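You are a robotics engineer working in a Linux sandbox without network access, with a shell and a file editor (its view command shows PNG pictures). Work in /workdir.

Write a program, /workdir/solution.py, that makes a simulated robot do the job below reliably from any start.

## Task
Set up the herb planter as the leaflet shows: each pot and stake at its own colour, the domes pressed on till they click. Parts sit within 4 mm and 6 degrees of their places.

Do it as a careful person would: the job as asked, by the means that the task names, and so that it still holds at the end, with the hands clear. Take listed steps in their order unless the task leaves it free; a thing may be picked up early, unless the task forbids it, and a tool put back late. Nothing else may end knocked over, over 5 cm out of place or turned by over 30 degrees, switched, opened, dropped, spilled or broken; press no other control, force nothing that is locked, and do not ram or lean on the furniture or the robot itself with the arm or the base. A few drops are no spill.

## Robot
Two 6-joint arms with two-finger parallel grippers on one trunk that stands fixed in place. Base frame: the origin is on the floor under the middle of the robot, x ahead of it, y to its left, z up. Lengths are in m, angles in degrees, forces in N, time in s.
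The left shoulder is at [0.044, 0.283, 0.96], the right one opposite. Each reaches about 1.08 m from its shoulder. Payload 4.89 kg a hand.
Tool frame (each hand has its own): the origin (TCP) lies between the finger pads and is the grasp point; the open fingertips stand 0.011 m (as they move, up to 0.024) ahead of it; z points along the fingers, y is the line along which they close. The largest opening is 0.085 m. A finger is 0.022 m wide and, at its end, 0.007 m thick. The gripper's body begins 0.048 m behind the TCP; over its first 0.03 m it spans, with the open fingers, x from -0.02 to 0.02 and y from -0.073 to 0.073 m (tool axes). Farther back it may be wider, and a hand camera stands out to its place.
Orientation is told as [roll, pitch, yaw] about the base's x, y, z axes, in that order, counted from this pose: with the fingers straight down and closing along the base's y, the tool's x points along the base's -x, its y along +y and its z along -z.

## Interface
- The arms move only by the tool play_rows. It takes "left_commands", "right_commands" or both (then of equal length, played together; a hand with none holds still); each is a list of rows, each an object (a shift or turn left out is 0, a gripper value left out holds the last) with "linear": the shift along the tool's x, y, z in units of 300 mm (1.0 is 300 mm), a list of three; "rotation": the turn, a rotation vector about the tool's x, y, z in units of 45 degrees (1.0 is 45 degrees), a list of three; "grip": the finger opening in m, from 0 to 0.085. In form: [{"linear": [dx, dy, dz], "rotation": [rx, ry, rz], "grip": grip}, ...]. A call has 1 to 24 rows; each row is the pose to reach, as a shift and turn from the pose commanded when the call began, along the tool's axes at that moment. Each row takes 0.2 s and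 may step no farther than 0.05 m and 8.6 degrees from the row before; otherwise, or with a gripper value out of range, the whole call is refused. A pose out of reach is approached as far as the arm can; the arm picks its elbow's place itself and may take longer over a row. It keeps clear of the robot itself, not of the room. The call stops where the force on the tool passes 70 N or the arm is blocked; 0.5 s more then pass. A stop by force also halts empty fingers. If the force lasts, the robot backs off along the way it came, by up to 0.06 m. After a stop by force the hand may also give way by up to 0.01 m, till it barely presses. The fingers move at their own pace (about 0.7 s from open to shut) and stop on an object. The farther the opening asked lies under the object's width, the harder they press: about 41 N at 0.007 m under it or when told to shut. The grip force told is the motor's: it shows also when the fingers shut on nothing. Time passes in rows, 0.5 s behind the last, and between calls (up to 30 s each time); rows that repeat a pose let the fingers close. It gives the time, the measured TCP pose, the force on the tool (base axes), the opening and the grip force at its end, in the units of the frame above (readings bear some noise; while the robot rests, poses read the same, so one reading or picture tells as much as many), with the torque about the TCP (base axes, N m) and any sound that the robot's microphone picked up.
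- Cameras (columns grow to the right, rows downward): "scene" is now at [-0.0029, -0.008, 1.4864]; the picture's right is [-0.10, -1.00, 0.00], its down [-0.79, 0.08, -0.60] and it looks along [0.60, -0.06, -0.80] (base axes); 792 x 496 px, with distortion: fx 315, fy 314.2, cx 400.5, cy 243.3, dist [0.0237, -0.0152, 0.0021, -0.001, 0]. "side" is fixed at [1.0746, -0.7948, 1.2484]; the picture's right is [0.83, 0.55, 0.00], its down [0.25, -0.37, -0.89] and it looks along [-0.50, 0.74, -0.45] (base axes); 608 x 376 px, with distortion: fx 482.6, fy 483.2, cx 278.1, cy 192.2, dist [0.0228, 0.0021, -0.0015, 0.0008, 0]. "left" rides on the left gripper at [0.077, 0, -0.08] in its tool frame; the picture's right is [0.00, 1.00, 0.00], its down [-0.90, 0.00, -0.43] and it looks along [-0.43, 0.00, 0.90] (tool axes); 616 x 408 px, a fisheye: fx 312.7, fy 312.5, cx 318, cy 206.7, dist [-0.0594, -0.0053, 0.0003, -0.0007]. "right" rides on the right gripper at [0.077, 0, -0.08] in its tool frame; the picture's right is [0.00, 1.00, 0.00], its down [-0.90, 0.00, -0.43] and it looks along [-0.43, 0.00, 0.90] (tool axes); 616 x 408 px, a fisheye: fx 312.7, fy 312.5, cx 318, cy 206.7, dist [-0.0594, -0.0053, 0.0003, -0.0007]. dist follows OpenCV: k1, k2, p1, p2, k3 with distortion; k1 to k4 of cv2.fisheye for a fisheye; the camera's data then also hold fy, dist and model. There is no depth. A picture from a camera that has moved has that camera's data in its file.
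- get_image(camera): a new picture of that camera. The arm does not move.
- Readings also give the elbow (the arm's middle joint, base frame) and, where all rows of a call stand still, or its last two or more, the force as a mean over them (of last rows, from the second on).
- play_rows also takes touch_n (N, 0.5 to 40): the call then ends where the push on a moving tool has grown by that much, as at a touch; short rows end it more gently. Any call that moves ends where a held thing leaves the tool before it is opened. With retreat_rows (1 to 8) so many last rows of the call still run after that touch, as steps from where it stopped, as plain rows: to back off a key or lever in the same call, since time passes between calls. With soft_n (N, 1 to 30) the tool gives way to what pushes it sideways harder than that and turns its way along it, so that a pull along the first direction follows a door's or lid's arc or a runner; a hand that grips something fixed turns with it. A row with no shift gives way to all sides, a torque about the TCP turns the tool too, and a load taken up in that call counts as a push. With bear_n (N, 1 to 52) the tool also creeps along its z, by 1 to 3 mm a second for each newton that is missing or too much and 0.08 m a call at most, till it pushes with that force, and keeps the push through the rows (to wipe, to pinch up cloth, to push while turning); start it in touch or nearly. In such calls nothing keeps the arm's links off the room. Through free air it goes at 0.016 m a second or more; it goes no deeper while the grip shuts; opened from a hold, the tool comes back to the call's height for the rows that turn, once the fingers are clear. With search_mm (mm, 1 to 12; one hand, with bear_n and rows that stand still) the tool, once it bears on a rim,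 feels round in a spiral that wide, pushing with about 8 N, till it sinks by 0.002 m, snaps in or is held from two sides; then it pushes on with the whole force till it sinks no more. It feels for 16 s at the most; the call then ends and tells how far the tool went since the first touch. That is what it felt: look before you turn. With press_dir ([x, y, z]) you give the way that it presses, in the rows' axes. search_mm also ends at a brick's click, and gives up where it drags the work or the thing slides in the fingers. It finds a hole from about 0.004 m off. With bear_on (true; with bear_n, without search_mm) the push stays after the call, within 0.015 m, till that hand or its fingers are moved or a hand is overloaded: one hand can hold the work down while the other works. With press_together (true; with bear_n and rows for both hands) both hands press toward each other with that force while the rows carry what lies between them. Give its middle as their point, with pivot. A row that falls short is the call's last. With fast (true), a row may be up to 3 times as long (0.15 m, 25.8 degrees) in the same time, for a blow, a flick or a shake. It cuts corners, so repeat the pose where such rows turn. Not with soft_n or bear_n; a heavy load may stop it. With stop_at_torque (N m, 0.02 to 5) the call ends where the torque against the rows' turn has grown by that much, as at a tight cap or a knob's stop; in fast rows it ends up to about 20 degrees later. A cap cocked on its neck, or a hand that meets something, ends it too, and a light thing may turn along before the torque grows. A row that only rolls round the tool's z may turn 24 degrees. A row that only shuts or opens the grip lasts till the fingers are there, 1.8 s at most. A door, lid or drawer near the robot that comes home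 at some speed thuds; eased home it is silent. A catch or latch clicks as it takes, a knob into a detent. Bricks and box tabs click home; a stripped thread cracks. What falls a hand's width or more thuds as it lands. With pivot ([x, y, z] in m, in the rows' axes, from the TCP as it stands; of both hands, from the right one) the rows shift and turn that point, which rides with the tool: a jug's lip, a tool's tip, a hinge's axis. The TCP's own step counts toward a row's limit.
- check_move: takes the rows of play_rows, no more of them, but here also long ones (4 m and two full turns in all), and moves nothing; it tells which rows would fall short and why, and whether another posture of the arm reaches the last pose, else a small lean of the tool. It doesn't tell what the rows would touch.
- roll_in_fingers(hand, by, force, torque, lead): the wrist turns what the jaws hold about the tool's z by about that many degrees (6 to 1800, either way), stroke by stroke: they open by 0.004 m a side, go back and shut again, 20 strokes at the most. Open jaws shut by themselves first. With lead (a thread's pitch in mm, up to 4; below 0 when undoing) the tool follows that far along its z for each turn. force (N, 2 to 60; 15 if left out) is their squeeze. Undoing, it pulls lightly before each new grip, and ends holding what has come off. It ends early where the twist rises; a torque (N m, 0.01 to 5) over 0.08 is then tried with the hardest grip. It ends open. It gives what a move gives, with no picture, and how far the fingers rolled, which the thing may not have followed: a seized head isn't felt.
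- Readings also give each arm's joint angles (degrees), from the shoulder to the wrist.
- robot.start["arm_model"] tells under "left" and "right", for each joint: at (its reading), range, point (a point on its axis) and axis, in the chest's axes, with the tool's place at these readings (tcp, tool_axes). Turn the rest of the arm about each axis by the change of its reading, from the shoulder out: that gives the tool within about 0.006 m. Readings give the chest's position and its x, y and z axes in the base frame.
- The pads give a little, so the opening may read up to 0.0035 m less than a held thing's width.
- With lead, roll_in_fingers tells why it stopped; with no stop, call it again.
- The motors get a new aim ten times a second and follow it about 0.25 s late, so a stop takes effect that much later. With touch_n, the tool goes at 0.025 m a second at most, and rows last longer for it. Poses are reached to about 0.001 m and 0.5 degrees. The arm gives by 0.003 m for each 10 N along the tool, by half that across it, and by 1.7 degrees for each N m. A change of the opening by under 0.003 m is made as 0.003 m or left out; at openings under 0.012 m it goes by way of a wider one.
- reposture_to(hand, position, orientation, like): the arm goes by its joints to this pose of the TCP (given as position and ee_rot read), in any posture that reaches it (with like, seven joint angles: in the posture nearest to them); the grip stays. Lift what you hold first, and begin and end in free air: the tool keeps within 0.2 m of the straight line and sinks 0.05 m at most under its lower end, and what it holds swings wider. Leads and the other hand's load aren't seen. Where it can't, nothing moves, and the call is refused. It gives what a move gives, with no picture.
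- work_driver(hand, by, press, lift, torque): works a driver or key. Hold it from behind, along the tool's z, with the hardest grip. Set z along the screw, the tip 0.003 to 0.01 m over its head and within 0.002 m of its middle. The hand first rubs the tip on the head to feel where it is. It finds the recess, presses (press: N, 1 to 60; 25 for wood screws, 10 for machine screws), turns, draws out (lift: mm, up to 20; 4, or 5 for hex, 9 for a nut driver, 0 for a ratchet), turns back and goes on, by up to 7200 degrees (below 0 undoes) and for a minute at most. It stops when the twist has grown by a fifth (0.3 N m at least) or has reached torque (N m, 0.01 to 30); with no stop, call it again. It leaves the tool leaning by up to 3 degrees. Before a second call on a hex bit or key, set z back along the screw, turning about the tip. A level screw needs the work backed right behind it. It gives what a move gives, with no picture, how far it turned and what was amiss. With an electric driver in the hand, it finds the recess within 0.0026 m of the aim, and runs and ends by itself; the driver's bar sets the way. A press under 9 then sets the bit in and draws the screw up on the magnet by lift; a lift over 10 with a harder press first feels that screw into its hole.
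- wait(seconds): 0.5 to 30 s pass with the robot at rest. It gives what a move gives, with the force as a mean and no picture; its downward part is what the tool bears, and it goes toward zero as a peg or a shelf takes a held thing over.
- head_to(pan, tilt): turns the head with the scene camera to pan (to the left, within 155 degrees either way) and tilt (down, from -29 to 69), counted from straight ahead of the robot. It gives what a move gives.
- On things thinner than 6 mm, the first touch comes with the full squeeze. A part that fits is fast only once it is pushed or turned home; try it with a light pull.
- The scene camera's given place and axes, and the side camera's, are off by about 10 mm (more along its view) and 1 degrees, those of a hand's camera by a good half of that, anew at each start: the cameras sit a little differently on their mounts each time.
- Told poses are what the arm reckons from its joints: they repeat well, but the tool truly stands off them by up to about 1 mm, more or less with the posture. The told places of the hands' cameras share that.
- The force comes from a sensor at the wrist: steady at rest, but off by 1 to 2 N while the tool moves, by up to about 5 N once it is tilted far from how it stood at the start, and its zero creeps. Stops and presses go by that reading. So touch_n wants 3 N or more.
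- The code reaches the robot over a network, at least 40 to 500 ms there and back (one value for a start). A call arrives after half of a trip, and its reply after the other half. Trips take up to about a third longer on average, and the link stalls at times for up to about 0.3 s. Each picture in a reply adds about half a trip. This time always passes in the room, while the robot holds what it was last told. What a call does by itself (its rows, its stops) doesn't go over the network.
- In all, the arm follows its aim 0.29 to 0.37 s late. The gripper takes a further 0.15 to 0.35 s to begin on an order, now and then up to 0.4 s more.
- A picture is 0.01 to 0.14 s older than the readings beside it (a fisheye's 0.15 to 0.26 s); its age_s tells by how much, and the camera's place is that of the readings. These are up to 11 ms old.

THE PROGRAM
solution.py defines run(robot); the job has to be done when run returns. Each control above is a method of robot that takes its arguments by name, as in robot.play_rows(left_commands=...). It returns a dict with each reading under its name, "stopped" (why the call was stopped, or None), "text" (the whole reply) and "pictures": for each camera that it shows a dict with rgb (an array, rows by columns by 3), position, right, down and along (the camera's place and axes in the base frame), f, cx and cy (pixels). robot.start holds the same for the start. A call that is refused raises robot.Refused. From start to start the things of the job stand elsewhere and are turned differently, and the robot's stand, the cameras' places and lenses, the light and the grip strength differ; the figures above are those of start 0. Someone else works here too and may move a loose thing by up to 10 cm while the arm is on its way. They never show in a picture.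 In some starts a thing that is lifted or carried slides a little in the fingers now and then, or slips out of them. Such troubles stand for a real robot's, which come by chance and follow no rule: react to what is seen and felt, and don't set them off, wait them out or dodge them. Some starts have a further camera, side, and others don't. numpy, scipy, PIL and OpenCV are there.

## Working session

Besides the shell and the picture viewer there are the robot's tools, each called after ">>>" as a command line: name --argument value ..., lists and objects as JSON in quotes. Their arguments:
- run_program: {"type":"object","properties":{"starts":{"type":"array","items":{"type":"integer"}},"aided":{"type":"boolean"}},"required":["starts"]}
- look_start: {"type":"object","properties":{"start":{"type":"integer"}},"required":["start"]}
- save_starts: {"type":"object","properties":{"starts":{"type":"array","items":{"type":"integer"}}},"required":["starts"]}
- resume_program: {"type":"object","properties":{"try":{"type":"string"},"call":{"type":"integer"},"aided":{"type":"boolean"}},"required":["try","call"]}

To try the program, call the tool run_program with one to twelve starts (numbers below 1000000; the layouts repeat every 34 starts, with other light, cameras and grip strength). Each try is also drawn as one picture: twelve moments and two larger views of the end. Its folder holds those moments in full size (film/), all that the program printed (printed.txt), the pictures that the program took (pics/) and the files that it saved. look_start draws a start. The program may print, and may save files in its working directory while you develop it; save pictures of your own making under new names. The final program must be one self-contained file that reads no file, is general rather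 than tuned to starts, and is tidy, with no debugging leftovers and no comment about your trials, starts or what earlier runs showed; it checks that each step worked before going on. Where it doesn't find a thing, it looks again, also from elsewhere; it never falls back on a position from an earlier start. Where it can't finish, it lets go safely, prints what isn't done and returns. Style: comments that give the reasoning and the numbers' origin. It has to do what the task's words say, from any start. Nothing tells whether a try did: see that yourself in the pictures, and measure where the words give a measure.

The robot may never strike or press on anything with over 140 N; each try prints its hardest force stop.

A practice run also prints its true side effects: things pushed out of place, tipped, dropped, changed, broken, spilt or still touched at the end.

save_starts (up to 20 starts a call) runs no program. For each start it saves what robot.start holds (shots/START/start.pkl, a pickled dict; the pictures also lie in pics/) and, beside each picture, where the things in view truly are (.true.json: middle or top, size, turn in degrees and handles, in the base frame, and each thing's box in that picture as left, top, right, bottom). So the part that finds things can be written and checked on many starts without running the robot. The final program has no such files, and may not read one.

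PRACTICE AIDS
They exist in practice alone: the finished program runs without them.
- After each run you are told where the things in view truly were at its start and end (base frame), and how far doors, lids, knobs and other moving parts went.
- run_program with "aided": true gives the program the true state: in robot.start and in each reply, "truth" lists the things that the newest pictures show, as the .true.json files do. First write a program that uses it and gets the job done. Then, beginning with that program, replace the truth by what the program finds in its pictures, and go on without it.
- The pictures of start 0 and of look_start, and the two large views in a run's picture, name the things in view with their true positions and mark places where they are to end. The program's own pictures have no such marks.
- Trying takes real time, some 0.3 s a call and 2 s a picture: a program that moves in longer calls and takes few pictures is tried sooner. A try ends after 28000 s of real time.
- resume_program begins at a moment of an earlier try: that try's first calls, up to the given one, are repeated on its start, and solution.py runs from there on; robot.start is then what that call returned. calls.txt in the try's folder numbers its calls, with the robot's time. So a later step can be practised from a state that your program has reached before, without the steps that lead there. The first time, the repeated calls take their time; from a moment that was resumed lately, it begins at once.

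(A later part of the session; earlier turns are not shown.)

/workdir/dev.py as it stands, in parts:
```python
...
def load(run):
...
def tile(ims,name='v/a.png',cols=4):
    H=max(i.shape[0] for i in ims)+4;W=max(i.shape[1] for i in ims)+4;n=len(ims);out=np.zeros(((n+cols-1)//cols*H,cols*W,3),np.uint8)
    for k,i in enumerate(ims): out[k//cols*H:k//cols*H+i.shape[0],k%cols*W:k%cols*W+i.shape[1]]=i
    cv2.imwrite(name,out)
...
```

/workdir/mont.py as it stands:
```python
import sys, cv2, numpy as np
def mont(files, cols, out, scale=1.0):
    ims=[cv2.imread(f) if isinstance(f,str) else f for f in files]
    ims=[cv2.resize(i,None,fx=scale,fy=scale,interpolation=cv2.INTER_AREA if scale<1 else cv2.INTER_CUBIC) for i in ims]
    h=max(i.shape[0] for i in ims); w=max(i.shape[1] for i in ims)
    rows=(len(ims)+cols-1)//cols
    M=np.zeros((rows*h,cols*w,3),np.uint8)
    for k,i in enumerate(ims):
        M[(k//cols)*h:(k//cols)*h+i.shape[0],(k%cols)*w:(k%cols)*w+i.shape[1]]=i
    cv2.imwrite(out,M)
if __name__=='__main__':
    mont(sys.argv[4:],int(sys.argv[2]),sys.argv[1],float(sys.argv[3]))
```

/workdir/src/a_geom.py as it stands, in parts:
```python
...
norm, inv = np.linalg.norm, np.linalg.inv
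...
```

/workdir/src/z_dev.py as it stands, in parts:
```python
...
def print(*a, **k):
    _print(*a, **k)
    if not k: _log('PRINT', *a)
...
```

```bash
cd /workdir; grep -v candidate runs/019_start5/log.txt | grep -A32 "plan dome for the green" | head -60 | cut -c1-220; echo; grep -h "pressed\|heard" runs/019_start{6,9}/log.txt | head -30 | cut -c1-200
```

```text
[167 332s p39] plan dome for the green pot cost 1.3 right [358.6 -69.8 779.4] r[10.0 10.0 26.0] -> [-109.0  139.4  856.9] r[ 0.0  0.0 90.0] 
[170 337s p40] hover dome for the green pot [351.4 -65.5 746.5] t13.4 y45.7 q0.57 sh0.62 L58 [57]  ERR[-1.0  0.1  0.4] t13 y43
[170 337s p40] hover2 dome for the green pot [351.5 -65.2 745.7] t13.4 y45.8 q0.52 sh0.50 L142 [54 61 38 31]  ERR[-0.7  0.4 -0.4] t13 y43
[174 344s p40] gripped dome for the green pot [358.3 -70.2 780.3] r[10.0  9.0 25.0] F [ 0.0 -0.7  0.5] op 49.9 
[178 352s p40] MOVED clear dome [211.0 115.0 774.0] -> [-109.0  138.0  888.0] t1 y108
[178 352s p41] held dome for the green pot [-109.7  137.8  864.0] t0.2 y90.3 q0.50 sh0.46 L57 [49] slide[ 0.8  0.4 -0.3][-0.1  0.3  0.0] s0.46/0.48 high None ERR[-0.8 -0.4 -0.5] t1 y108
[178 352s p41] base deck [ -1.4 133.3 816.0] t0.1 y0.3 q0.72 sh0.73 L148 [72] d[-0.3  1.3 -0.1][0.0 0.0 0.0] ERR[-0.8  0.3 -1.0] t0 y-0
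[180 356s p41] peck dome for the green pot [0.0 0.0] [0.0 0.5 0.8] F [-0.3 -0.7  1.3] op 50.7 
[183 360s p41] MOVED clear dome [350.0  17.0 772.0] -> [210.0 115.0 774.0] t0 y175
[183 360s p41] MOVED clear dome [-109.0  138.0  888.0] -> [-108.0  142.0  846.0] t0 y108
[183 360s p41] MOVED clear dome [357.0 -69.0 769.0] -> [351.0  18.0 772.0] t24 y153
[183 360s p42] base deck [ -1.3 133.4 815.9] t0.1 y0.3 q0.74 sh0.73 L160 [73] d[ 0.1  0.1 -0.1][-0.0  0.0  0.0] ERR[-0.7  0.4 -1.1] t0 y-0
[183 360s p42] check dome for the green pot [-109.3  140.4  824.7] t1.2 y90.3 q0.63 sh0.65 L59 [63] off[-0.4  0.0  4.1][-0.1 -1.2  0.0] ERR[-1.2 -1.8  2.2] t0 y108
[183 360s p42] plan dome for the green pot cost 0.8 right [-109.3  139.7  860.8] r[ 1.0 -1.0 60.0] -> [-109.2  140.8  856.7] r[ 0.0  0.0 90.0] 
[186 364s p43] hover dome for the green pot [-110.0  140.2  825.7] t1.4 y90.5 q0.67 sh0.65 L58 [66]  ERR[-2.2 -2.1  3.2] t0 y108
[186 364s p43] hover2 dome for the green pot [-109.4  141.0  823.9] t1.0 y90.4 q0.54 sh0.59 L117 [53 53]  ERR[-1.4 -1.2  1.4] t0 y108
[190 372s p43] gripped dome for the green pot [-110.4  140.7  860.3] r[ 1.0 -1.0 61.0] F [ 0.0 -0.3 -0.3] op 51.2 
[193 375s p43] MOVED clear dome [-108.0  142.0  846.0] -> [-109.0  142.0  886.0] t2 y138
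[193 375s p44] held dome for the green pot [-109.3  139.7  864.0] t0.5 y90.3 q0.31 sh0.41 L63 [31] slide[0.6 0.2 0.2][-0.0  0.3 -0.0] s0.41/0.42 high None ERR[ 0.2 -1.8  1.5] t2 y138
[193 375s p44] base deck [ -1.3 133.4 815.8] t0.1 y0.3 q0.75 sh0.75 L158 [74] d[-0.0 -0.0 -0.1][-0.0  0.0  0.0] ERR[-0.7  0.4 -1.2] t0 y-0
[197 381s p44] peck dome for the green pot [0.0 0.0] [ 0.4 -0.0  3.6] F [-0.1 -0.4  1.2] op 50.7 
[198 383s p44] push dome for the green pot [0.0 0.0] [ 0.2 -0.2  2.9] F [0.7 0.2 0.0] op 50.7 
[199 384s p44] push dome for the green pot [0.0 0.0] [ 0.3 -0.0  2.6] F [-1.0 -2.1 10.3] op 50.7 
[202 388s p44] MOVED clear dome [-109.0  142.0  886.0] -> [-109.0  142.0  846.0] t0 y139
[202 388s p45] base deck [ -1.2 133.4 815.8] t0.1 y0.3 q0.75 sh0.74 L160 [74] d[0.1 0.1 0.0][-0.0  0.0 -0.0] ERR[-0.6  0.5 -1.2] t0 y-0
[202 388s p45] check dome for the green pot [-109.4  140.7  825.2] t1.4 y90.3 q0.60 sh0.61 L59 [60] off[-0.1  0.2  4.7][-0.1 -1.4 -0.0] ERR[-0.7 -2.3  2.7] t0 y139
[202 388s p45] plan dome for the green pot cost 0.8 right [-109.4  139.9  861.3] r[ 1.0 -1.0 60.0] -> [-109.2  140.8  856.7] r[ 0.0  0.0 90.0] 
[205 392s p46] hover dome for the green pot [-110.4  140.5  826.0] t1.4 y90.4 q0.71 sh0.69 L58 [70]  ERR[-1.9 -2.5  3.5] t0 y139
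[205 392s p46] hover2 dome for the green pot [-109.6  141.6  823.9] t1.1 y90.1 q0.51 sh0.56 L117 [54 47]  ERR[-1.0 -1.3  1.4] t0 y139
[209 399s p46] gripped dome for the green pot [-109.2  140.3  860.0] r[ 1.0 -0.0 60.0] F [ 0.3 -0.4  0.5] op 50.7 
[212 403s p46] MOVED clear dome [-109.0  142.0  846.0] -> [-109.0  142.0  884.0] t1 y169
[212 403s p47] held dome for the green pot [-109.6  140.6  862.2] t0.6 y90.2 q0.47 sh0.47 L57 [46] slide[0.8 0.5 1.3][-0.0 -0.7  0.0] s0.47/0.50 high None ERR[-0.7 -2.1  1.7] t1 y169
[212 403s p47] base deck [ -1.4 133.6 815.7] t0.1 y0.3 q0.76 sh0.75 L158 [75] d[-0.2  0.1 -0.1][-0.0  0.0  0.0] ERR[-0.8  0.6 -1.3] t0 y-0
[214 407s p47] peck dome for the green pot [0.0 0.0] [-0.2 -0.2  3.9] F [-0.5 -0.5  0.3] op 50.7 
[215 408s p47] push dome for the green pot [0.0 0.0] [-0.2 -0.5  3.5] F [-0.3 -0.9  0.6] op 50.7 
[216 410s p47] push dome for the green pot [0.0 0.0] [-0.2 -0.5  3.4] F [-0.3 -1.0  1.7] op 50.7 
[219 413s p47] MOVED clear dome [-109.0  142.0  884.0] -> [-109.0  142.0  846.0] t0 y170
[219 413s p48] base deck [ -1.1 133.5 815.7] t0.1 y0.3 q0.70 sh0.71 L160 [69] d[ 0.3 -0.1 -0.0][-0.0  0.0 -0.0] ERR[-0.5  0.5 -1.3] t0 y-0
[219 413s p48] check dome for the green pot [-109.5  140.9  825.1] t1.2 y90.3 q0.66 sh0.67 L58 [66] off[0.0 0.4 4.6][-0.1 -1.3  0.0] ERR[-0.7 -2.1  2.6] t0 y170
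[219 413s p48] plan dome for the green pot cost 0.9 right [-109.5  140.1  861.2] r[ 1.0 -1.0 60.0] -> [-109.0  140.9  856.6] r[ 0.0  0.0 90.0] 
[222 418s p49] hover dome for the green pot [-110.7  140.6  825.9] t1.4 y90.5 q0.69 sh0.67 L58 [69]  ERR[-2.2 -2.4  3.4] t0 y170
[222 418s p49] hover2 dome for the green pot [-109.8  141.8  823.6] t0.9 y90.2 q0.51 sh0.56 L116 [49 53]  ERR[-1.1 -1.1  1.1] t0 y170
[226 425s p49] gripped dome for the green pot [-109.3  141.5  859.5] r[ 1.0 -1.0 60.0] F [ 0.4 -0.2  0.5] op 50.7 
[229 429s p49] MOVED clear dome [-109.0  142.0  846.0] -> [-109.0  141.0  886.0] t1 y200
[229 429s p50] held dome for the green pot [-109.4  139.6  862.6] t0.4 y90.5 q0.48 sh0.50 L63 [47] slide[1.2 0.3 0.5][-0.0  0.2 -0.0] s0.50/0.49 high None ERR[-0.6 -1.4  0.1] t1 y200
[229 429s p50] base deck [ -1.0 133.4 815.7] t0.1 y0.3 q0.74 sh0.75 L159 [74] d[ 0.1 -0.0 -0.1][-0.0  0.0  0.0] ERR[-0.4  0.5 -1.3] t0 y-0
[231 433s p50] peck dome for the green pot [0.0 0.0] [0.1 0.1 2.8] F [-0.5 -0.9  1.1] op 50.7 
[232 434s p50] push dome for the green pot [0.0 0.0] [0.3 0.1 2.7] F [-0.8 -0.3  1.4] op 50.7 
[233 435s p50] push dome for the green pot [0.0 0.0] [0.5 0.4 2.0] F [-1.8 -1.9 11.5] op 50.7 
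[236 439s p50] MOVED clear dome [-109.0  141.0  886.0] -> [-107.0  142.0  846.0] t0 y201
[236 439s p51] base deck [ -1.2 133.6 815.7] t0.1 y0.3 q0.72 sh0.73 L161 [72] d[-0.2  0.2 -0.0][-0.0  0.0 -0.0] ERR[-0.6  0.6 -1.3] t0 y-0
[236 439s p51] check dome for the green pot [-108.8  141.1  825.2] t1.4 y90.3 q0.59 sh0.60 L59 [59] off[ 0.1 -0.4  4.7][-0.1 -1.4 -0.0] ERR[-1.4 -2.0  2.7] t0 y201
[236 439s p51] plan dome for the green pot cost 0.8 right [-108.8  140.2  861.3] r[ 1.0 -1.0 60.0] -> [-109.1  141.0  856.5] r[ 0.0  0.0 90.0] 
[239 444s p52] hover dome for the green pot [-109.9  140.9  826.0] t1.4 y90.4 q0.71 sh0.68 L58 [70]  ERR[-2.8 -2.1  3.4] t0 y201
[239 444s p52] hover2 dome for the green pot [-109.1  142.0  823.6] t1.0 y90.2 q0.50 sh0.54 L117 [55 44]  ERR[-1.8 -0.9  1.1] t0 y201
[243 451s p52] gripped dome for the green pot [-109.8  141.3  860.4] r[ 1.0 -1.0 60.0] F [ 0.3 -0.6  0.2] op 50.4 
[246 455s p52] MOVED clear dome [-107.0  142.0  846.0] -> [-109.0  141.0  886.0] t1 y-127
[246 455s p53] held dome for the green pot [-109.7  139.2  863.1] t0.5 y90.3 q0.47 sh0.50 L57 [46] slide[1.1 0.2 0.7][-0.0  0.1 -0.0] s0.50/0.51 high None ERR[-0.7 -1.7  0.6] t1 y-127
[246 455s p53] base deck [ -1.2 133.6 815.7] t0.1 y0.3 q0.73 sh0.73 L158 [73] d[-0.0 -0.0  0.0][-0.0  0.0  0.0] ERR[-0.6  0.6 -1.3] t0 y-0
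[248 459s p53] peck dome for the green pot [0.0 0.0] [-0.1 -0.4  3.6] F [ 0.3 -0.4  1.0] op 50.4 

[229 444s p48] pressed dome for the green pot [-106.8  141.9  893.3] r[ 0.0 -0.0 15.0] F [0.2 0.7 0.1] op 0.0  4
[230 447s p48] pressed dome for the green pot [-106.2  141.6  892.9] r[ 0.0 -0.0 15.0] F [-3.3  1.0 29.9] op 0.0  30
[231 450s p48] TEXT ['heard: snap']
[231 450s p48] pressed dome for the green pot [-106.4  141.8  891.9] r[ 0.0 -0.0 15.0] F [-7.8 -1.3 53.3] op 0.0 SNAP 52
```

```bash
cd /workdir && grep -v candidate runs/019_start0/log.txt | grep -n "MOVED\|TEXT\|PRINT" | cut -c1-200 | tail -42
```

```text
111:[217 427s p46] MOVED clear dome [237.0  97.0 774.0] -> [-108.0  140.0  845.0] t0 y57
117:[225 439s p47] MOVED clear dome [ 46.0 139.0 883.0] -> [ 46.0 139.0 846.0] t0 y-14
124:[235 454s p49] MOVED clear dome [ 46.0 139.0 846.0] -> [ 45.0 139.0 885.0] t1 y-34
130:[242 466s p50] MOVED clear dome [ 45.0 139.0 885.0] -> [ 46.0 139.0 846.0] t0 y-34
137:[252 481s p52] MOVED clear dome [ 46.0 139.0 846.0] -> [ 44.0 139.0 885.0] t4 y-53
143:[260 493s p53] MOVED clear dome [ 44.0 139.0 885.0] -> [ 45.0 138.0 846.0] t0 y-54
148:[265 504s p54] TEXT ['heard: snap']
154:[276 523s p55] MOVED clear dome [ 45.0 138.0 846.0] -> [108.0 138.0 890.0] t1 y-13
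158:[282 533s p56] MOVED clear dome [108.0 138.0 890.0] -> [ 44.0 139.0 845.0] t0 y-54
159:[282 533s p56] MOVED clear dome [213.0  11.0 774.0] -> [108.0 138.0 846.0] t0 y-13
164:[287 544s p57] TEXT ['heard: snap']
170:[298 564s p58] MOVED basil stake [-259.0  264.0  779.0] -> [-110.0   98.0  857.0] t2 y-0
174:[302 568s p59] MOVED basil stake [-110.0   98.0  857.0] -> [-109.0   97.0  853.0] t1 y-0
179:[312 584s p60] MOVED basil stake [-109.0   97.0  853.0] -> [-108.0   99.0  815.0] t0 y-0
186:[322 601s p62] MOVED dill stake [-259.0  168.0  779.0] -> [-46.0  97.0 858.0] t1 y-0
190:[328 608s p63] MOVED dill stake [-46.0  97.0 858.0] -> [-45.0  97.0 853.0] t1 y-0
194:[335 619s p64] MOVED dill stake [-45.0  97.0 853.0] -> [-45.0  98.0 815.0] t0 y-0
201:[345 638s p66] MOVED thyme stake [-259.0  312.0  779.0] -> [ 44.0  98.0 856.0] t1 y-0
208:[357 655s p68] MOVED thyme stake [ 44.0  98.0 856.0] -> [ 45.0  98.0 815.0] t0 y-0
215:[367 674s p70] MOVED cress stake [-259.0  216.0  779.0] -> [107.0  99.0 858.0] t1 y1
219:[374 686s p71] MOVED cress stake [107.0  99.0 858.0] -> [107.0  97.0 815.0] t0 y-0
226:[385 708s p73] MOVED water gauge [222.0 180.0 795.0] -> [141.0 102.0 874.0] t1 y106
230:[392 721s p74] MOVED water gauge [141.0 102.0 874.0] -> [141.0 102.0 806.0] t0 y106
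237:[405 755s p76] MOVED lamp mast [295.0 230.0 766.0] -> [ -0.0 195.0 942.0] t0 y181
241:[410 765s p77] MOVED lamp mast [ -0.0 195.0 942.0] -> [  1.0 196.0 881.0] t0 y180
248:[421 793s p79] TEXT ['heard: thud, thud, thud, thud']
249:[422 793s p79] MOVED basil seedling pot [-110.0  139.0  816.0] -> [-621.0 1417.0   52.0] t158 y-34
250:[422 793s p79] MOVED grow lamp [  1.0 288.0 768.0] -> [  -1.0  166.0 1033.0] t12 y1
251:[422 793s p79] MOVED clear dome [-108.0  140.0  845.0] -> [-614.0 1425.0   26.0] t158 y-104
254:[426 803s p80] PRINT the lamp doesn't show in the fingers
256:[430 812s p80] MOVED basil seedling pot [-621.0 1417.0   52.0] -> [-841.0  995.0   26.0] t91 y206
257:[430 812s p80] MOVED grow lamp [  -1.0  166.0 1033.0] -> [  2.0 289.0 768.0] t0 y-0
258:[430 812s p80] MOVED clear dome [-614.0 1425.0   26.0] -> [-852.0 1022.0   26.0] t91 y204
277:[441 832s p84] PRINT no grasp reaches the lamp
296:[457 886s p88] PRINT no grasp reaches the lamp
314:[473 923s p92] PRINT no grasp reaches the lamp
332:[489 962s p96] PRINT no grasp reaches the lamp
350:[505 1000s p100] PRINT no grasp reaches the lamp
368:[521 1037s p104] PRINT no grasp reaches the lamp
386:[537 1075s p108] PRINT no grasp reaches the lamp
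404:[553 1114s p112] PRINT giving up on the lamp
405:[554 1121s p112] PRINT Not done: lamp
```

```bash
cd /workdir && grep -v candidate runs/019_start0/log.txt | sed -n 238,262p | cut -c1-220; sed -n 408,426p runs/019_start0/calls.txt | cut -c1-250; ls runs/019_start0/film; grep -n "thud" runs/01[5-9]*/log.txt | cut -c1-150
```

```text
[405 755s p77] held mast [ -1.1 196.0 841.8] t0.2 y-0.1 q0.61 sh0.58 L46 [61] slide[0.1 0.2 0.1][-0.0  0.1  0.1] s0.58/0.61 high None ERR[-0.6  0.9 -0.2] t0 y181
[405 755s p77] base tank [ -0.2 131.5 816.2] t0.2 y-0.2 q0.88 sh0.79 L32 [87] d[ 0.5 -0.1 -0.0][-0.0 -0.0  0.0] 
[407 761s p77] peck mast [0.0 0.0] [ 0.2  0.3 -0.1] F [-0.1  1.4  1.8] op 22.1 
[410 765s p77] MOVED lamp mast [ -0.0 195.0 942.0] -> [  1.0 196.0 881.0] t0 y180
[410 765s p78] base tank [ -0.2 131.2 816.3] t0.2 y-0.2 q0.81 sh0.70 L32 [80] d[ 0.0 -0.4  0.0][-0.0 -0.0 -0.0] 
[410 765s p78] check mast [  0.0 195.5 780.7] t0.4 y-0.1 q0.80 sh0.76 L58 [79] off[ 0.1 -0.1 -0.8][-0.6  0.1  0.1] ERR[-0.8  0.0 -0.3] t0 y180
[411 771s p78] plan lamp cost 8.5 left [ -3.8 318.7 791.6] r[  2.0 -15.0  -0.0] -> [ -3.6 196.8 989.7] r[ -0.0 -15.0  -0.0] 
[415 779s p79] hover lamp [ -0.6 320.8 752.7] t1.4 y-0.0 q0.57 sh0.56 L100 [57]  ERR[-2.1  1.5  1.0] t0 y-0
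[415 779s p79] hover2 lamp [  0.2 320.0 751.4] t1.5 y-0.1 q0.60 sh0.60 L298 [56 60 63 65]  ERR[-1.2  0.7 -0.4] t0 y-0
[419 786s p79] gripped lamp [ -4.0 319.0 792.2] r[  1.0 -15.0  -0.0] F [ 0.8  0.3 -0.4] op 26.0 
[421 793s p79] TEXT ['heard: thud, thud, thud, thud']
[422 793s p79] MOVED basil seedling pot [-110.0  139.0  816.0] -> [-621.0 1417.0   52.0] t158 y-34
[422 793s p79] MOVED grow lamp [  1.0 288.0 768.0] -> [  -1.0  166.0 1033.0] t12 y1
[422 793s p79] MOVED clear dome [-108.0  140.0  845.0] -> [-614.0 1425.0   26.0] t158 y-104
[422 793s p80] held lamp [   0.9  196.1 1030.0] t0.3 y-0.1 q0.12 sh0.11 L58 [11] slide[-0.3 -0.0 -0.2][-0.0 -0.2  0.0] s0.11/0.16 high None ERR[ 1.3 -1.1 14.1] t12 y1
[424 799s p80] setdown lamp
[426 803s p80] PRINT the lamp doesn't show in the fingers
[426 803s p80] trouble lamp
[430 812s p80] MOVED basil seedling pot [-621.0 1417.0   52.0] -> [-841.0  995.0   26.0] t91 y206
[430 812s p80] MOVED grow lamp [  -1.0  166.0 1033.0] -> [  2.0 289.0 768.0] t0 y-0
[430 812s p80] MOVED clear dome [-614.0 1425.0   26.0] -> [-852.0 1022.0   26.0] t91 y204
[441 832s p84] searching tank 4
[441 832s p84] stock tank [  2.9 129.8 815.6] t0.1 y-0.2 q0.56 sh0.52 L351 [67 70 48 33]  
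[441 832s p84] found tank [  2.9 129.8 815.6] t0.1 y-0.2 q0.56 sh0.52 L351 [67 70 48 33]  
[441 832s p84] check deck [  2.2 131.4 816.6] t0.3 y-0.3 q0.81 sh0.80 L100 [82 79] off[-0.7  1.6 -0.0][-0.4 -0.0 -0.1] ERR[ 1.5  0.4 -0.4] t0 y-0
408 763.0 s play_rows
409 765.2 s play_rows
410 765.4 s get_image
411 771.3 s play_rows
412 771.5 s check_move
413 777.1 s play_rows
414 778.6 s play_rows
415 778.8 s get_image
416 780.1 s play_rows
417 783.6 s play_rows
418 784.8 s play_rows
419 786.4 s play_rows
420 787.6 s play_rows
421 792.6 s play_rows
422 792.8 s get_image
423 798.0 s play_rows
424 799.2 s play_rows
425 800.6 s play_rows
426 803.0 s play_rows
00_0s.png
01_46s.png
02_85s.png
03_116s.png
04_203s.png
05_284s.png
06_396s.png
07_550s.png
08_757s.png
09_899s.png
10_1051s.png
11_1121s.png
runs/015_start2/log.txt:166:[128 306s p45] TEXT ['heard: thud']
runs/015_start2/log.txt:198:[177 403s p64] gripped purple pot [-303.6   75.7  815.6] r[-1.0  1.0 95.0] F [-0.4  0.3 -0.7] op 43.7 ['heard: thud']
runs/017_start11/log.txt:308:[207 374s p49] TEXT ['heard: thud']
runs/017_start11/log.txt:362:[257 454s p63] gripped dome for the yellow pot [313.9 -75.8 783.2] r[23.0 -7.0 32.0] F [-0.9 -0.5 -1.3] op 49.6 ['heard: 
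runs/017_start11/log.txt:369:[261 462s p64] TEXT ['heard: thud']
runs/017_start11/log.txt:426:[332 549s p86] gripped dome for the purple pot [222.8  80.1 787.1] r[ 0.0 -0.0 32.0] F [-0.6 -0.2 -0.1] op 50.0 ['heard: 
runs/017_start11/log.txt:666:[875 1211s p136] TEXT ['heard: thud', 'stopped in row 18 (left hand): the held thing left the tool; the commanded pose is
runs/017_start11/log.txt:694:[933 1302s p151] TEXT ['heard: thud']
runs/017_start11/log.txt:705:[971 1348s p163] gripped gauge [223.4 180.5 847.4] r[-0.0 -0.0 56.0] F [ 0.1 -0.3  0.6] op 13.6 ['heard: thud']
runs/017_start11/log.txt:763:[1069 1509s p185] gripped lamp [-12.7 264.2 784.1] r[-11.0 -12.0 -83.0] F [2.2 1.4 1.0] op 34.0 ['heard: thud']
runs/017_start13/log.txt:446:[648 853s p77] TEXT ['heard: thud']
runs/017_start13/log.txt:519:[722 934s p98] gripped dome for the purple pot [223.3  79.2 786.4] r[ 0.0  0.0 -1.0] F [-0.1 -0.4  0.1] op 50.1 ['heard: 
runs/017_start13/log.txt:525:[726 940s p99] TEXT ['heard: thud']
runs/017_start13/log.txt:578:[776 997s p114] gripped dome for the red pot [360.6  -6.2 784.7] r[ -2.0 -15.0  -3.0] F [-0.2 -0.6  0.2] op 49.5 ['heard:
runs/017_start13/log.txt:1554:[1618 2000s p191] TEXT ['heard: thud', 'stops so far: 1, the hardest at 90 N']
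runs/017_start13/log.txt:1555:[1620 2005s p191] TEXT ['heard: thud, thud, thud, thud', 'stops so far: 1, the hardest at 90 N']
runs/017_start2/log.txt:490:[359 673s p61] TEXT ['heard: thud', 'hardest press of base, trunk or arm so far: 91 N', 'stops so far: 4']
runs/017_start2/log.txt:507:[371 695s p64] gripped dome for the purple pot [158.3  36.3 788.9] r[  0.0  -0.0 135.0] F [ 0.0  0.3 -0.7] op 49.9 ['heard
runs/017_start2/log.txt:2066:[1669 2539s p169] TEXT ['heard: thud', 'hardest press of base, trunk or arm so far: 91 N', 'stops so far: 4']
runs/017_start2/log.txt:2075:[1674 2547s p170] peck mast [0.0 0.0] [ 0.1  0.3 39.1] F [ 0.4 -1.5  0.9] op 22.1 ['heard: thud']
runs/017_start2/log.txt:2080:[1678 2552s p170] peck mast [ 0.0 -0.5] [-0.4 -1.9 39.3] F [ 0.8 -1.8  0.1] op 22.1 ['heard: thud']
runs/017_start2/log.txt:2085:[1682 2558s p170] peck mast [ 0.0 -0.5] [ 0.3  0.6 38.9] F [ 0.3 -1.2  0.1] op 22.1 ['heard: thud']
runs/017_start2/log.txt:2090:[1686 2563s p170] peck mast [ 0.0 -0.5] [-0.4 -0.0 39.2] F [ 0.4 -1.5  0.1] op 22.1 ['heard: thud']
runs/017_start2/log.txt:2095:[1690 2569s p170] peck mast [ 0.3 -0.5] [-0.5 -0.0 39.4] F [ 0.0 -1.9  0.6] op 22.1 ['heard: thud']
runs/017_start2/log.txt:2100:[1694 2574s p170] peck mast [ 0.3 -0.5] [ 0.5  0.7 39.3] F [ 0.8 -1.2  0.6] op 22.1 ['heard: thud']
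runs/017_start2/log.txt:2105:[1698 2580s p170] peck mast [ 0.3 -0.5] [ 1.3 -0.8 39.2] F [ 0.4 -1.6  0.5] op 22.1 ['heard: thud']
runs/017_start2/log.txt:2110:[1702 2586s p170] peck mast [ 0.3 -0.5] [-0.5  0.4 39.2] F [ 0.5 -1.7  0.0] op 22.1 ['heard: thud']
runs/017_start2/log.txt:2115:[1706 2591s p170] peck mast [ 0.3 -0.5] [ 1.6 -0.8 39.3] F [ 0.2 -1.4  0.7] op 22.1 ['heard: thud']
runs/017_start2/log.txt:2120:[1710 2597s p170] peck mast [ 0.3 -0.5] [ 0.0  0.0 39.2] F [ 0.1 -1.4  0.1] op 22.1 ['heard: thud']
runs/017_start2/log.txt:2125:[1714 2602s p170] peck mast [ 0.3 -0.5] [ 0.8 -1.2 39.2] F [ 0.0 -1.4  0.5] op 22.1 ['heard: thud']
runs/017_start2/log.txt:2130:[1718 2608s p170] peck mast [ 0.3 -0.5] [ 0.5  0.0 39.2] F [ 0.3 -1.6  0.3] op 22.1 ['heard: thud']
runs/017_start2/log.txt:2135:[1722 2613s p170] peck mast [ 0.0 -0.8] [ 0.5  0.2 39.1] F [ 0.0 -1.6  0.2] op 22.1 ['heard: thud']
runs/017_start2/log.txt:2140:[1726 2619s p170] peck mast [ 0.0 -0.8] [ 0.2 -0.1 39.1] F [ 0.8 -1.4  0.0] op 22.1 ['heard: thud']
runs/017_start2/log.txt:2145:[1730 2624s p170] peck mast [-0.1 -0.9] [ 0.2 -1.9 39.2] F [-0.1 -1.4  0.6] op 22.1 ['heard: thud']
runs/017_start2/log.txt:2150:[1734 2630s p170] peck mast [-0.1 -0.9] [-0.8 -0.7 39.2] F [-0.1 -1.7  0.1] op 22.1 ['heard: thud']
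runs/017_start2/log.txt:2158:[1740 2638s p171] peck mast [0.0 0.0] [-0.8  0.6 39.0] F [-0.2 -1.4  0.7] op 22.1 ['heard: thud']
runs/017_start2/log.txt:2163:[1744 2643s p171] peck mast [0.1 0.0] [ 1.0 -0.0 39.1] F [ 0.1 -1.5 -0.2] op 22.1 ['heard: thud']
runs/017_start2/log.txt:2168:[1748 2649s p171] peck mast [0.1 0.0] [ 0.1 -0.0 39.0] F [-0.4 -0.9  0.3] op 22.1 ['heard: thud']
runs/017_start2/log.txt:2173:[1752 2655s p171] peck mast [-0.7 -0.2] [ 0.3 -0.5 39.1] F [ 0.3 -1.7  0.3] op 22.1 ['heard: thud']
runs/017_start2/log.txt:2178:[1756 2660s p171] peck mast [-0.7 -0.2] [-0.3 -0.5 39.0] F [ 0.2 -1.1  0.5] op 22.1 ['heard: thud']
runs/017_start2/log.txt:2182:[1759 2664s p171] peck mast [0.1 0.8] [-0.1  1.0 38.9] F [ 0.1 -1.4  0.2] op 22.1 ['heard: thud']
runs/017_start2/log.txt:2187:[1763 2670s p171] peck mast [-0.7 -0.2] [-0.5 -0.6 39.1] F [ 0.0 -2.0  0.5] op 22.1 ['heard: thud']
runs/017_start2/log.txt:2192:[1767 2675s p171] peck mast [0.8 0.8] [ 0.0  1.1 39.3] F [-0.1 -1.5 -0.1] op 22.1 ['heard: thud']
runs/017_start2/log.txt:2197:[1771 2681s p171] peck mast [0.8 0.8] [ 2.0  1.3 39.0] F [ 0.0 -1.9  0.4] op 22.1 ['heard: thud']
runs/017_start2/log.txt:2202:[1775 2686s p171] peck mast [0.8 0.8] [ 0.3  1.7 39.0] F [ 0.3 -1.5  0.4] op 22.1 ['heard: thud']
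runs/017_start2/log.txt:2207:[1779 2692s p171] peck mast [0.8 0.8] [ 1.1  0.6 39.0] F [-0.3 -1.5  0.3] op 22.1 ['heard: thud']
runs/017_start2/log.txt:2212:[1783 2698s p171] peck mast [-0.8 -0.2] [ 0.9  0.5 39.2] F [ 0.0 -1.1  0.3] op 22.1 ['heard: thud']
runs/017_start2/log.txt:2217:[1787 2703s p171] peck mast [-0.8 -0.2] [-1.2 -0.4 39.0] F [ 0.1 -1.5  0.3] op 22.1 ['heard: thud']
runs/017_start2/log.txt:2222:[1791 2709s p171] peck mast [-0.4  0.2] [-0.3 -0.9 38.9] F [ 0.4 -1.3  0.1] op 22.1 ['heard: thud']
runs/017_start2/log.txt:2227:[1795 2714s p171] peck mast [-0.4  0.2] [-0.3  0.8 38.9] F [-0.5 -2.0  0.7] op 22.1 ['heard: thud']
runs/017_start2/log.txt:2232:[1799 2720s p171] peck mast [-0.7  0.2] [-0.7  1.2 39.1] F [ 0.3 -0.6  0.6] op 22.1 ['heard: thud']
runs/017_start2/log.txt:2240:[1805 2728s p172] peck mast [0.0 0.0] [ 0.1  0.1 39.0] F [ 0.2 -1.1  0.4] op 22.1 ['heard: thud']
runs/017_start2/log.txt:2245:[1809 2733s p172] peck mast [-0.8  0.0] [-0.4 -0.5 38.9] F [ 0.1 -1.5  0.3] op 22.1 ['heard: thud']
runs/017_start2/log.txt:2250:[1813 2739s p172] peck mast [-0.8  0.4] [-0.8  0.2 38.7] F [-0.1 -1.5  1.1] op 22.1 ['heard: thud']
runs/017_start2/log.txt:2255:[1817 2744s p172] peck mast [0.9 0.0] [ 1.2  0.2 38.9] F [ 0.4 -1.2  0.8] op 22.1 ['heard: thud']
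runs/017_start2/log.txt:2260:[1821 2750s p172] peck mast [0.0 0.9] [-0.2  2.0 38.8] F [-0.3 -0.9  0.6] op 22.1 ['heard: thud']
runs/017_start2/log.txt:2265:[1825 2755s p172] peck mast [0.0 0.9] [ 0.1  0.3 38.9] F [ 0.0 -2.0  0.4] op 22.1 ['heard: thud']
runs/017_start2/log.txt:2270:[1829 2761s p172] peck mast [ 0.5 -0.8] [ 1.6 -0.8 38.7] F [ 0.0 -1.7  0.6] op 22.1 ['heard: thud']
runs/017_start2/log.txt:2275:[1833 2766s p172] peck mast [ 0.5 -0.8] [ 0.3 -0.4 38.8] F [-0.3 -1.7  1.1] op 22.1 ['heard: thud']
runs/017_start2/log.txt:2280:[1837 2772s p172] peck mast [-0.3  1.1] [-0.3  1.2 38.8] F [ 0.2 -1.5  0.8] op 22.1 ['heard: thud']
runs/017_start2/log.txt:2285:[1841 2778s p172] peck mast [ 0.0 -1.3] [ 0.0 -0.9 38.8] F [ 0.2 -1.8  0.7] op 22.1 ['heard: thud']
runs/017_start2/log.txt:2290:[1845 2783s p172] peck mast [0.5 1.2] [ 0.4  1.9 38.7] F [ 0.4 -1.4  0.5] op 22.1 ['heard: thud']
runs/017_start2/log.txt:2295:[1849 2789s p172] peck mast [-1.2 -0.6] [-1.2 -0.9 38.9] F [-0.2 -2.0  1.0] op 22.1 ['heard: thud']
runs/017_start2/log.txt:2300:[1853 2794s p172] peck mast [0.5 1.0] [ 0.3  1.6 38.7] F [ 0.1 -1.0  0.7] op 22.1 ['heard: thud']
runs/017_start2/log.txt:2305:[1857 2800s p172] peck mast [0.5 0.8] [ 0.4  1.4 38.9] F [-0.2 -1.4  0.3] op 22.1 ['heard: thud']
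runs/017_start2/log.txt:2310:[1861 2806s p172] peck mast [ 0.9 -0.6] [ 2.3 -1.0 39.0] F [ 0.1 -1.4  0.8] op 22.1 ['heard: thud']
runs/017_start2/log.txt:2315:[1865 2811s p172] peck mast [ 0.9 -0.6] [ 0.4 -0.2 38.8] F [ 0.1 -1.3  0.7] op 22.1 ['heard: thud']
runs/017_start29/log.txt:1493:[1197 1724s p169] TEXT ['heard: thud', 'hardest press of base, trunk or arm so far: 98 N', 'stops so far: 4']
runs/018_start11/log.txt:326:[247 488s p52] TEXT ['heard: thud']
runs/018_start11/log.txt:336:[270 540s p57] gripped green stake [-257.6  264.2  812.5] r[-0.0 -0.0 90.0] F [-0.5 -0.2  0.4] op 29.9 ['heard: thud']
runs/018_start6/log.txt:308:[227 524s p47] TEXT ['heard: thud']
runs/018_start6/log.txt:309:[227 524s p47] peck dome for the purple pot [0.0 0.0] [ 0.3 -0.2  1.7] F [0.8 0.7 0.0] op 50.7 ['heard: thud']
runs/018_start6/log.txt:310:[228 526s p47] TEXT ['heard: thud']
runs/018_start6/log.txt:311:[228 526s p47] peck dome for the purple pot [0.0 0.0] [ 0.2 -0.0  1.7] F [0.9 1.0 0.1] op 50.7 ['heard: thud', 'heard: thu
runs/018_start6/log.txt:312:[229 527s p47] peck dome for the purple pot [0.0 0.0] [0.1 0.3 1.4] F [-0.8  0.1  8.5] op 50.7 ['heard: thud', 'heard: thu
runs/018_start6/log.txt:319:[235 539s p48] pressed dome for the purple pot [ 46.3 141.5 893.1] r[ 0.0  0.0 46.0] F [ 0.4 -0.2 -0.5] op 0.0 ['heard: th
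runs/018_start6/log.txt:321:[236 542s p48] pressed dome for the purple pot [ 46.3 141.8 891.7] r[ 0.0 -0.0 46.0] F [-5.7 -3.1 28.9] op 0.0 ['heard: th
runs/018_start6/log.txt:325:[244 561s p49] gripped dome for the red pot [305.4  81.5 787.9] r[-0.0 -1.0 44.0] F [ 0.9  0.7 -1.9] op 49.9 ['heard: thud
runs/019_start0/log.txt:460:[421 793s p79] TEXT ['heard: thud, thud, thud, thud']
```

```bash
cd /workdir && cat > t21.py <<'EOF'
from dev import *
import sys
run=sys.argv[1]; 
tile([cv2.imread(f'runs/{run}/s{int(i):03d}.png') for i in sys.argv[2:]],'v/a.png',2)
EOF
python t21.py 019_start0 76 77 78 79
```

```text
(no output)
```

View /workdir/v/a.png

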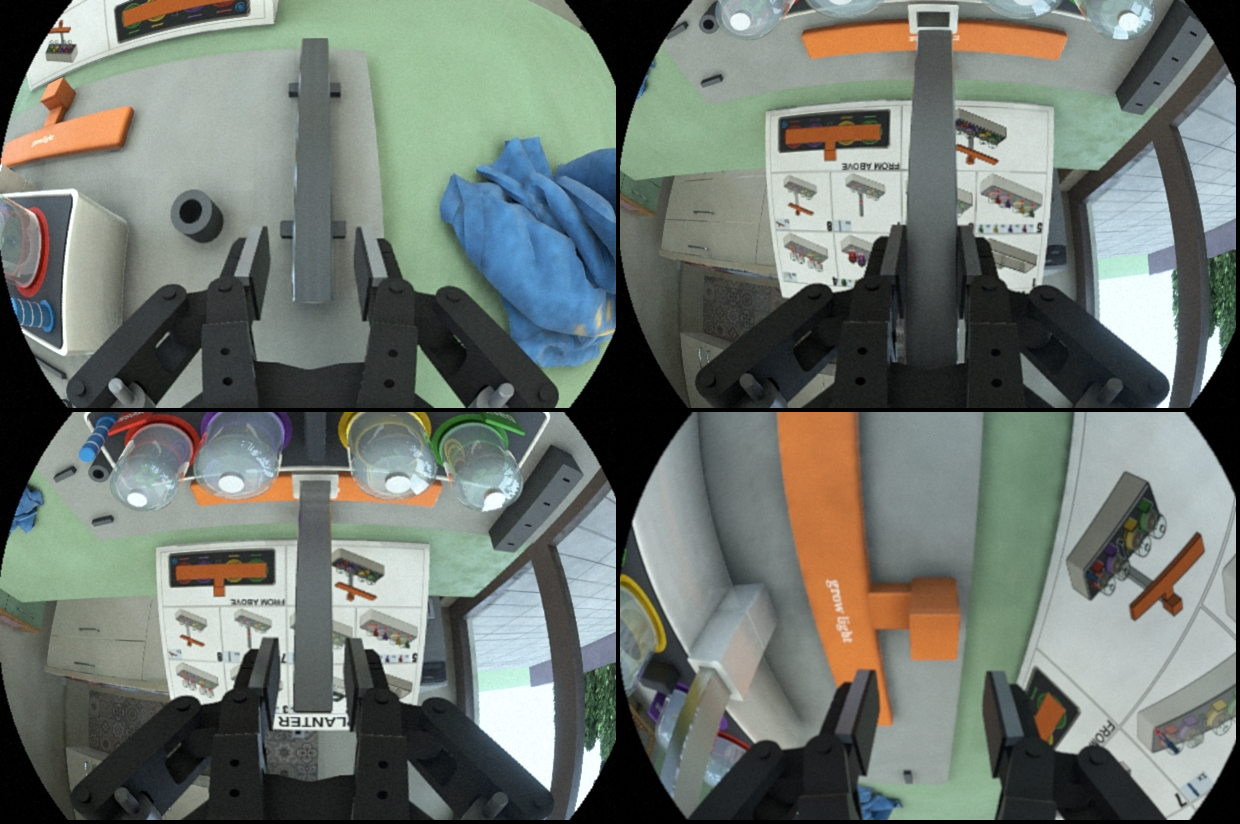

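```bash
cd /workdir && cat > t22.py <<'EOF'
from dev import *
import sys
np.set_printoptions(precision=1,floatmode='fixed')
for run in sys.argv[1:]:
    d=load(run); K=d['events'][0]['K']; last=None
    print(run)
    for i,sh in enumerate(d['shots']):
        tr=sh['truth'] or []
        pot=[t for t in tr if t['name']=='basil seedling pot']
        if not pot or pot[0]['centre'][2]<0.8: continue
        c=np.array(pot[0]['centre']); dm=[t for t in tr if t['name']=='clear dome' and norm(np.array(t['centre'])-c)<0.04]
        s=f"pot {pot[0]['centre']} y{pot[0]['yaw']} t{pot[0]['tilt']}"+(f" dome {dm[0]['centre']} y{dm[0]['yaw']} t{dm[0]['tilt']}" if dm else '')
        if s!=last and (dm or last is None): print('  ',i,s); last=s
EOF
python t22.py 019_start0 018_start6 019_start2 | cut -c1-150; grep -v candidate runs/019_start0/log.txt | grep "dome for the green" | cut -c1-200; grep -v candidate runs/018_start6/log.txt | grep "dome for the green" | cut -c1-200
```

```text
019_start0
   29 pot [0.559, 0.014, 0.866] y-60.0 t1
   42 pot [0.561, 0.015, 0.816] y-60.0 t0 dome [0.561, 0.015, 0.846] y12.0 t0
   43 pot [0.561, 0.015, 0.816] y-60.0 t0 dome [0.561, 0.015, 0.845] y12.0 t0
   46 pot [0.562, 0.015, 0.816] y-60.0 t0 dome [0.562, 0.015, 0.845] y12.0 t0
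018_start6
   28 pot [0.598, 0.05, 0.864] y74.0 t0
   41 pot [0.599, 0.051, 0.816] y74.0 t0 dome [0.599, 0.05, 0.846] y-73.0 t0
   42 pot [0.599, 0.051, 0.816] y74.0 t0 dome [0.599, 0.051, 0.845] y-73.0 t0
   48 pot [0.041, 0.206, 0.822] y162.0 t90 dome [0.032, 0.179, 0.822] y-18.0 t90
019_start2
   29 pot [0.597, 0.051, 0.866] y-50.0 t1
   42 pot [0.598, 0.05, 0.816] y-50.0 t0 dome [0.598, 0.05, 0.846] y139.0 t0
   43 pot [0.598, 0.05, 0.816] y-50.0 t0 dome [0.598, 0.05, 0.845] y139.0 t0
   59 pot [0.599, 0.05, 0.816] y-50.0 t0 dome [0.599, 0.05, 0.845] y138.0 t0
   68 pot [0.599, 0.051, 0.816] y-50.0 t0 dome [0.599, 0.051, 0.845] y139.0 t0
   71 pot [0.599, 0.05, 0.816] y-50.0 t0 dome [0.599, 0.05, 0.845] y139.0 t0
[85 161s p24] found dome for the green pot [304.4  80.2 750.4] t0.1 y43.3 q0.54 sh0.46 L114 [64 49 44]  ERR[-0.1  0.2 -0.1] t0 y-0
[165 332s p39] plan dome for the green pot cost 1.0 right [304.5  80.3 786.5] r[-0.0  0.0 33.0] -> [-109.0  138.3  857.7] r[ 1.0 -1.0 90.0] 
[168 337s p40] hover dome for the green pot [304.0  79.7 751.9] t0.1 y43.1 q0.58 sh0.59 L57 [57]  ERR[-0.6 -0.3  1.4] t0 y-0
[168 337s p40] hover2 dome for the green pot [304.3  80.0 751.0] t0.2 y42.8 q0.54 sh0.49 L170 [56 62 48 36]  ERR[-0.3 -0.0  0.5] t0 y-0
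[172 344s p40] gripped dome for the green pot [303.9  79.3 787.4] r[ 0.0 -0.0 33.0] F [-0.6  0.5 -0.3] op 50.1 
[175 350s p41] held dome for the green pot [-109.4  138.3  864.5] t0.7 y90.1 q0.54 sh0.50 L61 [54] slide[-0.4  0.1  0.0][ 0.0 -0.0  0.0] s0.50/0.47 high None ERR[ 0.2 -0.6 -0.0] t0 y58
[177 355s p41] peck dome for the green pot [0.0 0.0] [ 0.1 -0.0  0.9] F [-0.6  0.3  0.4] op 50.7 
[180 358s p42] check dome for the green pot [-109.1  138.4  825.4] t1.1 y89.9 q0.69 sh0.67 L57 [69] off[-0.5 -0.2  3.7][-0.1 -0.1  0.0] ERR[-0.2 -1.4  2.9] t0 y57
[183 364s p42] pressed dome for the green pot [-108.6  138.4  893.2] r[ 0.0  0.0 90.0] F [-0.1 -0.5  0.0] op 0.0  4
[184 367s p42] pressed dome for the green pot [-108.8  138.7  891.8] r[ 0.0 -0.0 90.0] F [-5.5 -2.0 31.3] op 0.0 SNAP 30
[441 832s p84] check dome for the green pot [-106.7  140.6  818.4] t0.4 y-0.4 q0.24 sh0.27 L59 [ 0 25 34] off[-1.0  0.5 -2.7][-0.1  0.0 -0.0] ERR[-62.2   1.0  -3.1] t0 y224
[457 886s p88] check dome for the green pot [-105.8  139.6  818.0] t1.2 y-0.4 q0.27 sh0.26 L55 [ 0 29 32] off[-0.5 -0.3 -1.6][-0.4 -0.2 -0.0] ERR[-61.5   0.4  -3.5] t0 y224
[473 923s p92] check dome for the green pot [-106.2  140.0  818.5] t1.1 y-0.4 q0.23 sh0.24 L57 [ 0 22 33] off[-0.7  0.1 -1.5][-0.4  0.1 -0.0] ERR[-61.7   0.7  -3.1] t0 y224
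[489 962s p96] check dome for the green pot [-106.1  140.0  818.7] t1.1 y-0.4 q0.19 sh0.22 L59 [ 0 20 11] off[-0.5 -0.0 -1.7][-0.7 -0.1 -0.0] ERR[-61.6   0.7  -2.8] t0 y224
[505 1000s p100] check dome for the green pot [-106.5  140.4  818.6] t1.0 y-0.4 q0.25 sh0.26 L57 [ 0 24 36] off[-1.0  0.3 -1.7][-0.4  0.1 -0.0] ERR[-61.9   1.0  -2.9] t0 y224
[521 1037s p104] check dome for the green pot [-106.3  140.1  818.0] t0.8 y-0.4 q0.25 sh0.25 L57 [ 0 27 13] off[-0.6  0.0 -2.3][-0.1  0.2 -0.0] ERR[-61.7   0.7  -3.5] t0 y224
[537 1075s p108] check dome for the green pot [-106.1  140.0  818.1] t0.8 y-0.4 q0.26 sh0.26 L57 [ 0 29  9] off[-0.4 -0.1 -1.8][-0.2 -0.1 -0.0] ERR[-61.6   0.6  -3.4] t0 y224
[553 1114s p112] check dome for the green pot [-106.4  140.3  818.3] t0.9 y-0.4 q0.25 sh0.26 L57 [ 0 26 13] off[-0.9  0.2 -1.6][-0.2  0.4 -0.0] ERR[-61.7   0.9  -3.2] t0 y224
[81 178s p23] found dome for the green pot [235.9 -38.0 750.4] t0.8 y46.5 q0.54 [65 53 36]  ERR[ 0.6 -0.7 -0.1] t0 y-32
[170 394s p38] plan dome for the green pot cost 1.0 right [235.7 -37.6 786.4] r[-1.0 -0.0 47.0] -> [-107.0  140.8  858.0] r[-0.0  0.0 50.0]
[173 402s p39] hover dome for the green pot [234.9 -37.9 752.2] t0.2 y46.3 q0.59 [58]  ERR[-0.3 -0.9  1.7] t0 y-32
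[173 402s p39] hover2 dome for the green pot [235.3 -37.6 751.0] t0.2 y46.0 q0.53 [55 61 53 32]  ERR[ 0.2 -0.5  0.5] t0 y-32
[177 411s p39] gripped dome for the green pot [235.5 -36.4 787.6] r[-0.0  0.0 46.0] F [ 1.0  0.3 -0.5] op 49.9 []
[180 418s p40] held dome for the green pot [-107.6  139.3  863.8] t0.8 y50.2 q0.18 [17] slide[0.7 0.1 0.4][ 0.0  0.5 -0.0] q0.18/0.19 ERR[-0.1 -0.4  0.3] t0 y-28
[183 425s p40] peck dome for the green pot [0.0 0.0] [0.2 0.3 0.5] F [ 1.3  0.1 -0.2] op 50.7 []
[186 429s p41] check dome for the green pot [-106.6  141.1  823.1] t0.8 y49.6 q0.64 [63] off[0.4 0.1 1.1][ 0.6 -0.7  0.1] ERR[-1.0 -0.4  0.6] t0 y-28
[189 436s p41] pressed dome for the green pot [-106.9  140.8  893.2] r[-0.0  0.0 60.0] F [ 1.4  0.9 -0.6] op 0.0 [] 4
[190 439s p41] pressed dome for the green pot [-107.1  141.5  891.9] r[ 0.0 -0.0 60.0] F [-4.6 -4.4 30.0] op 0.0 ['heard: snap'] 30
```

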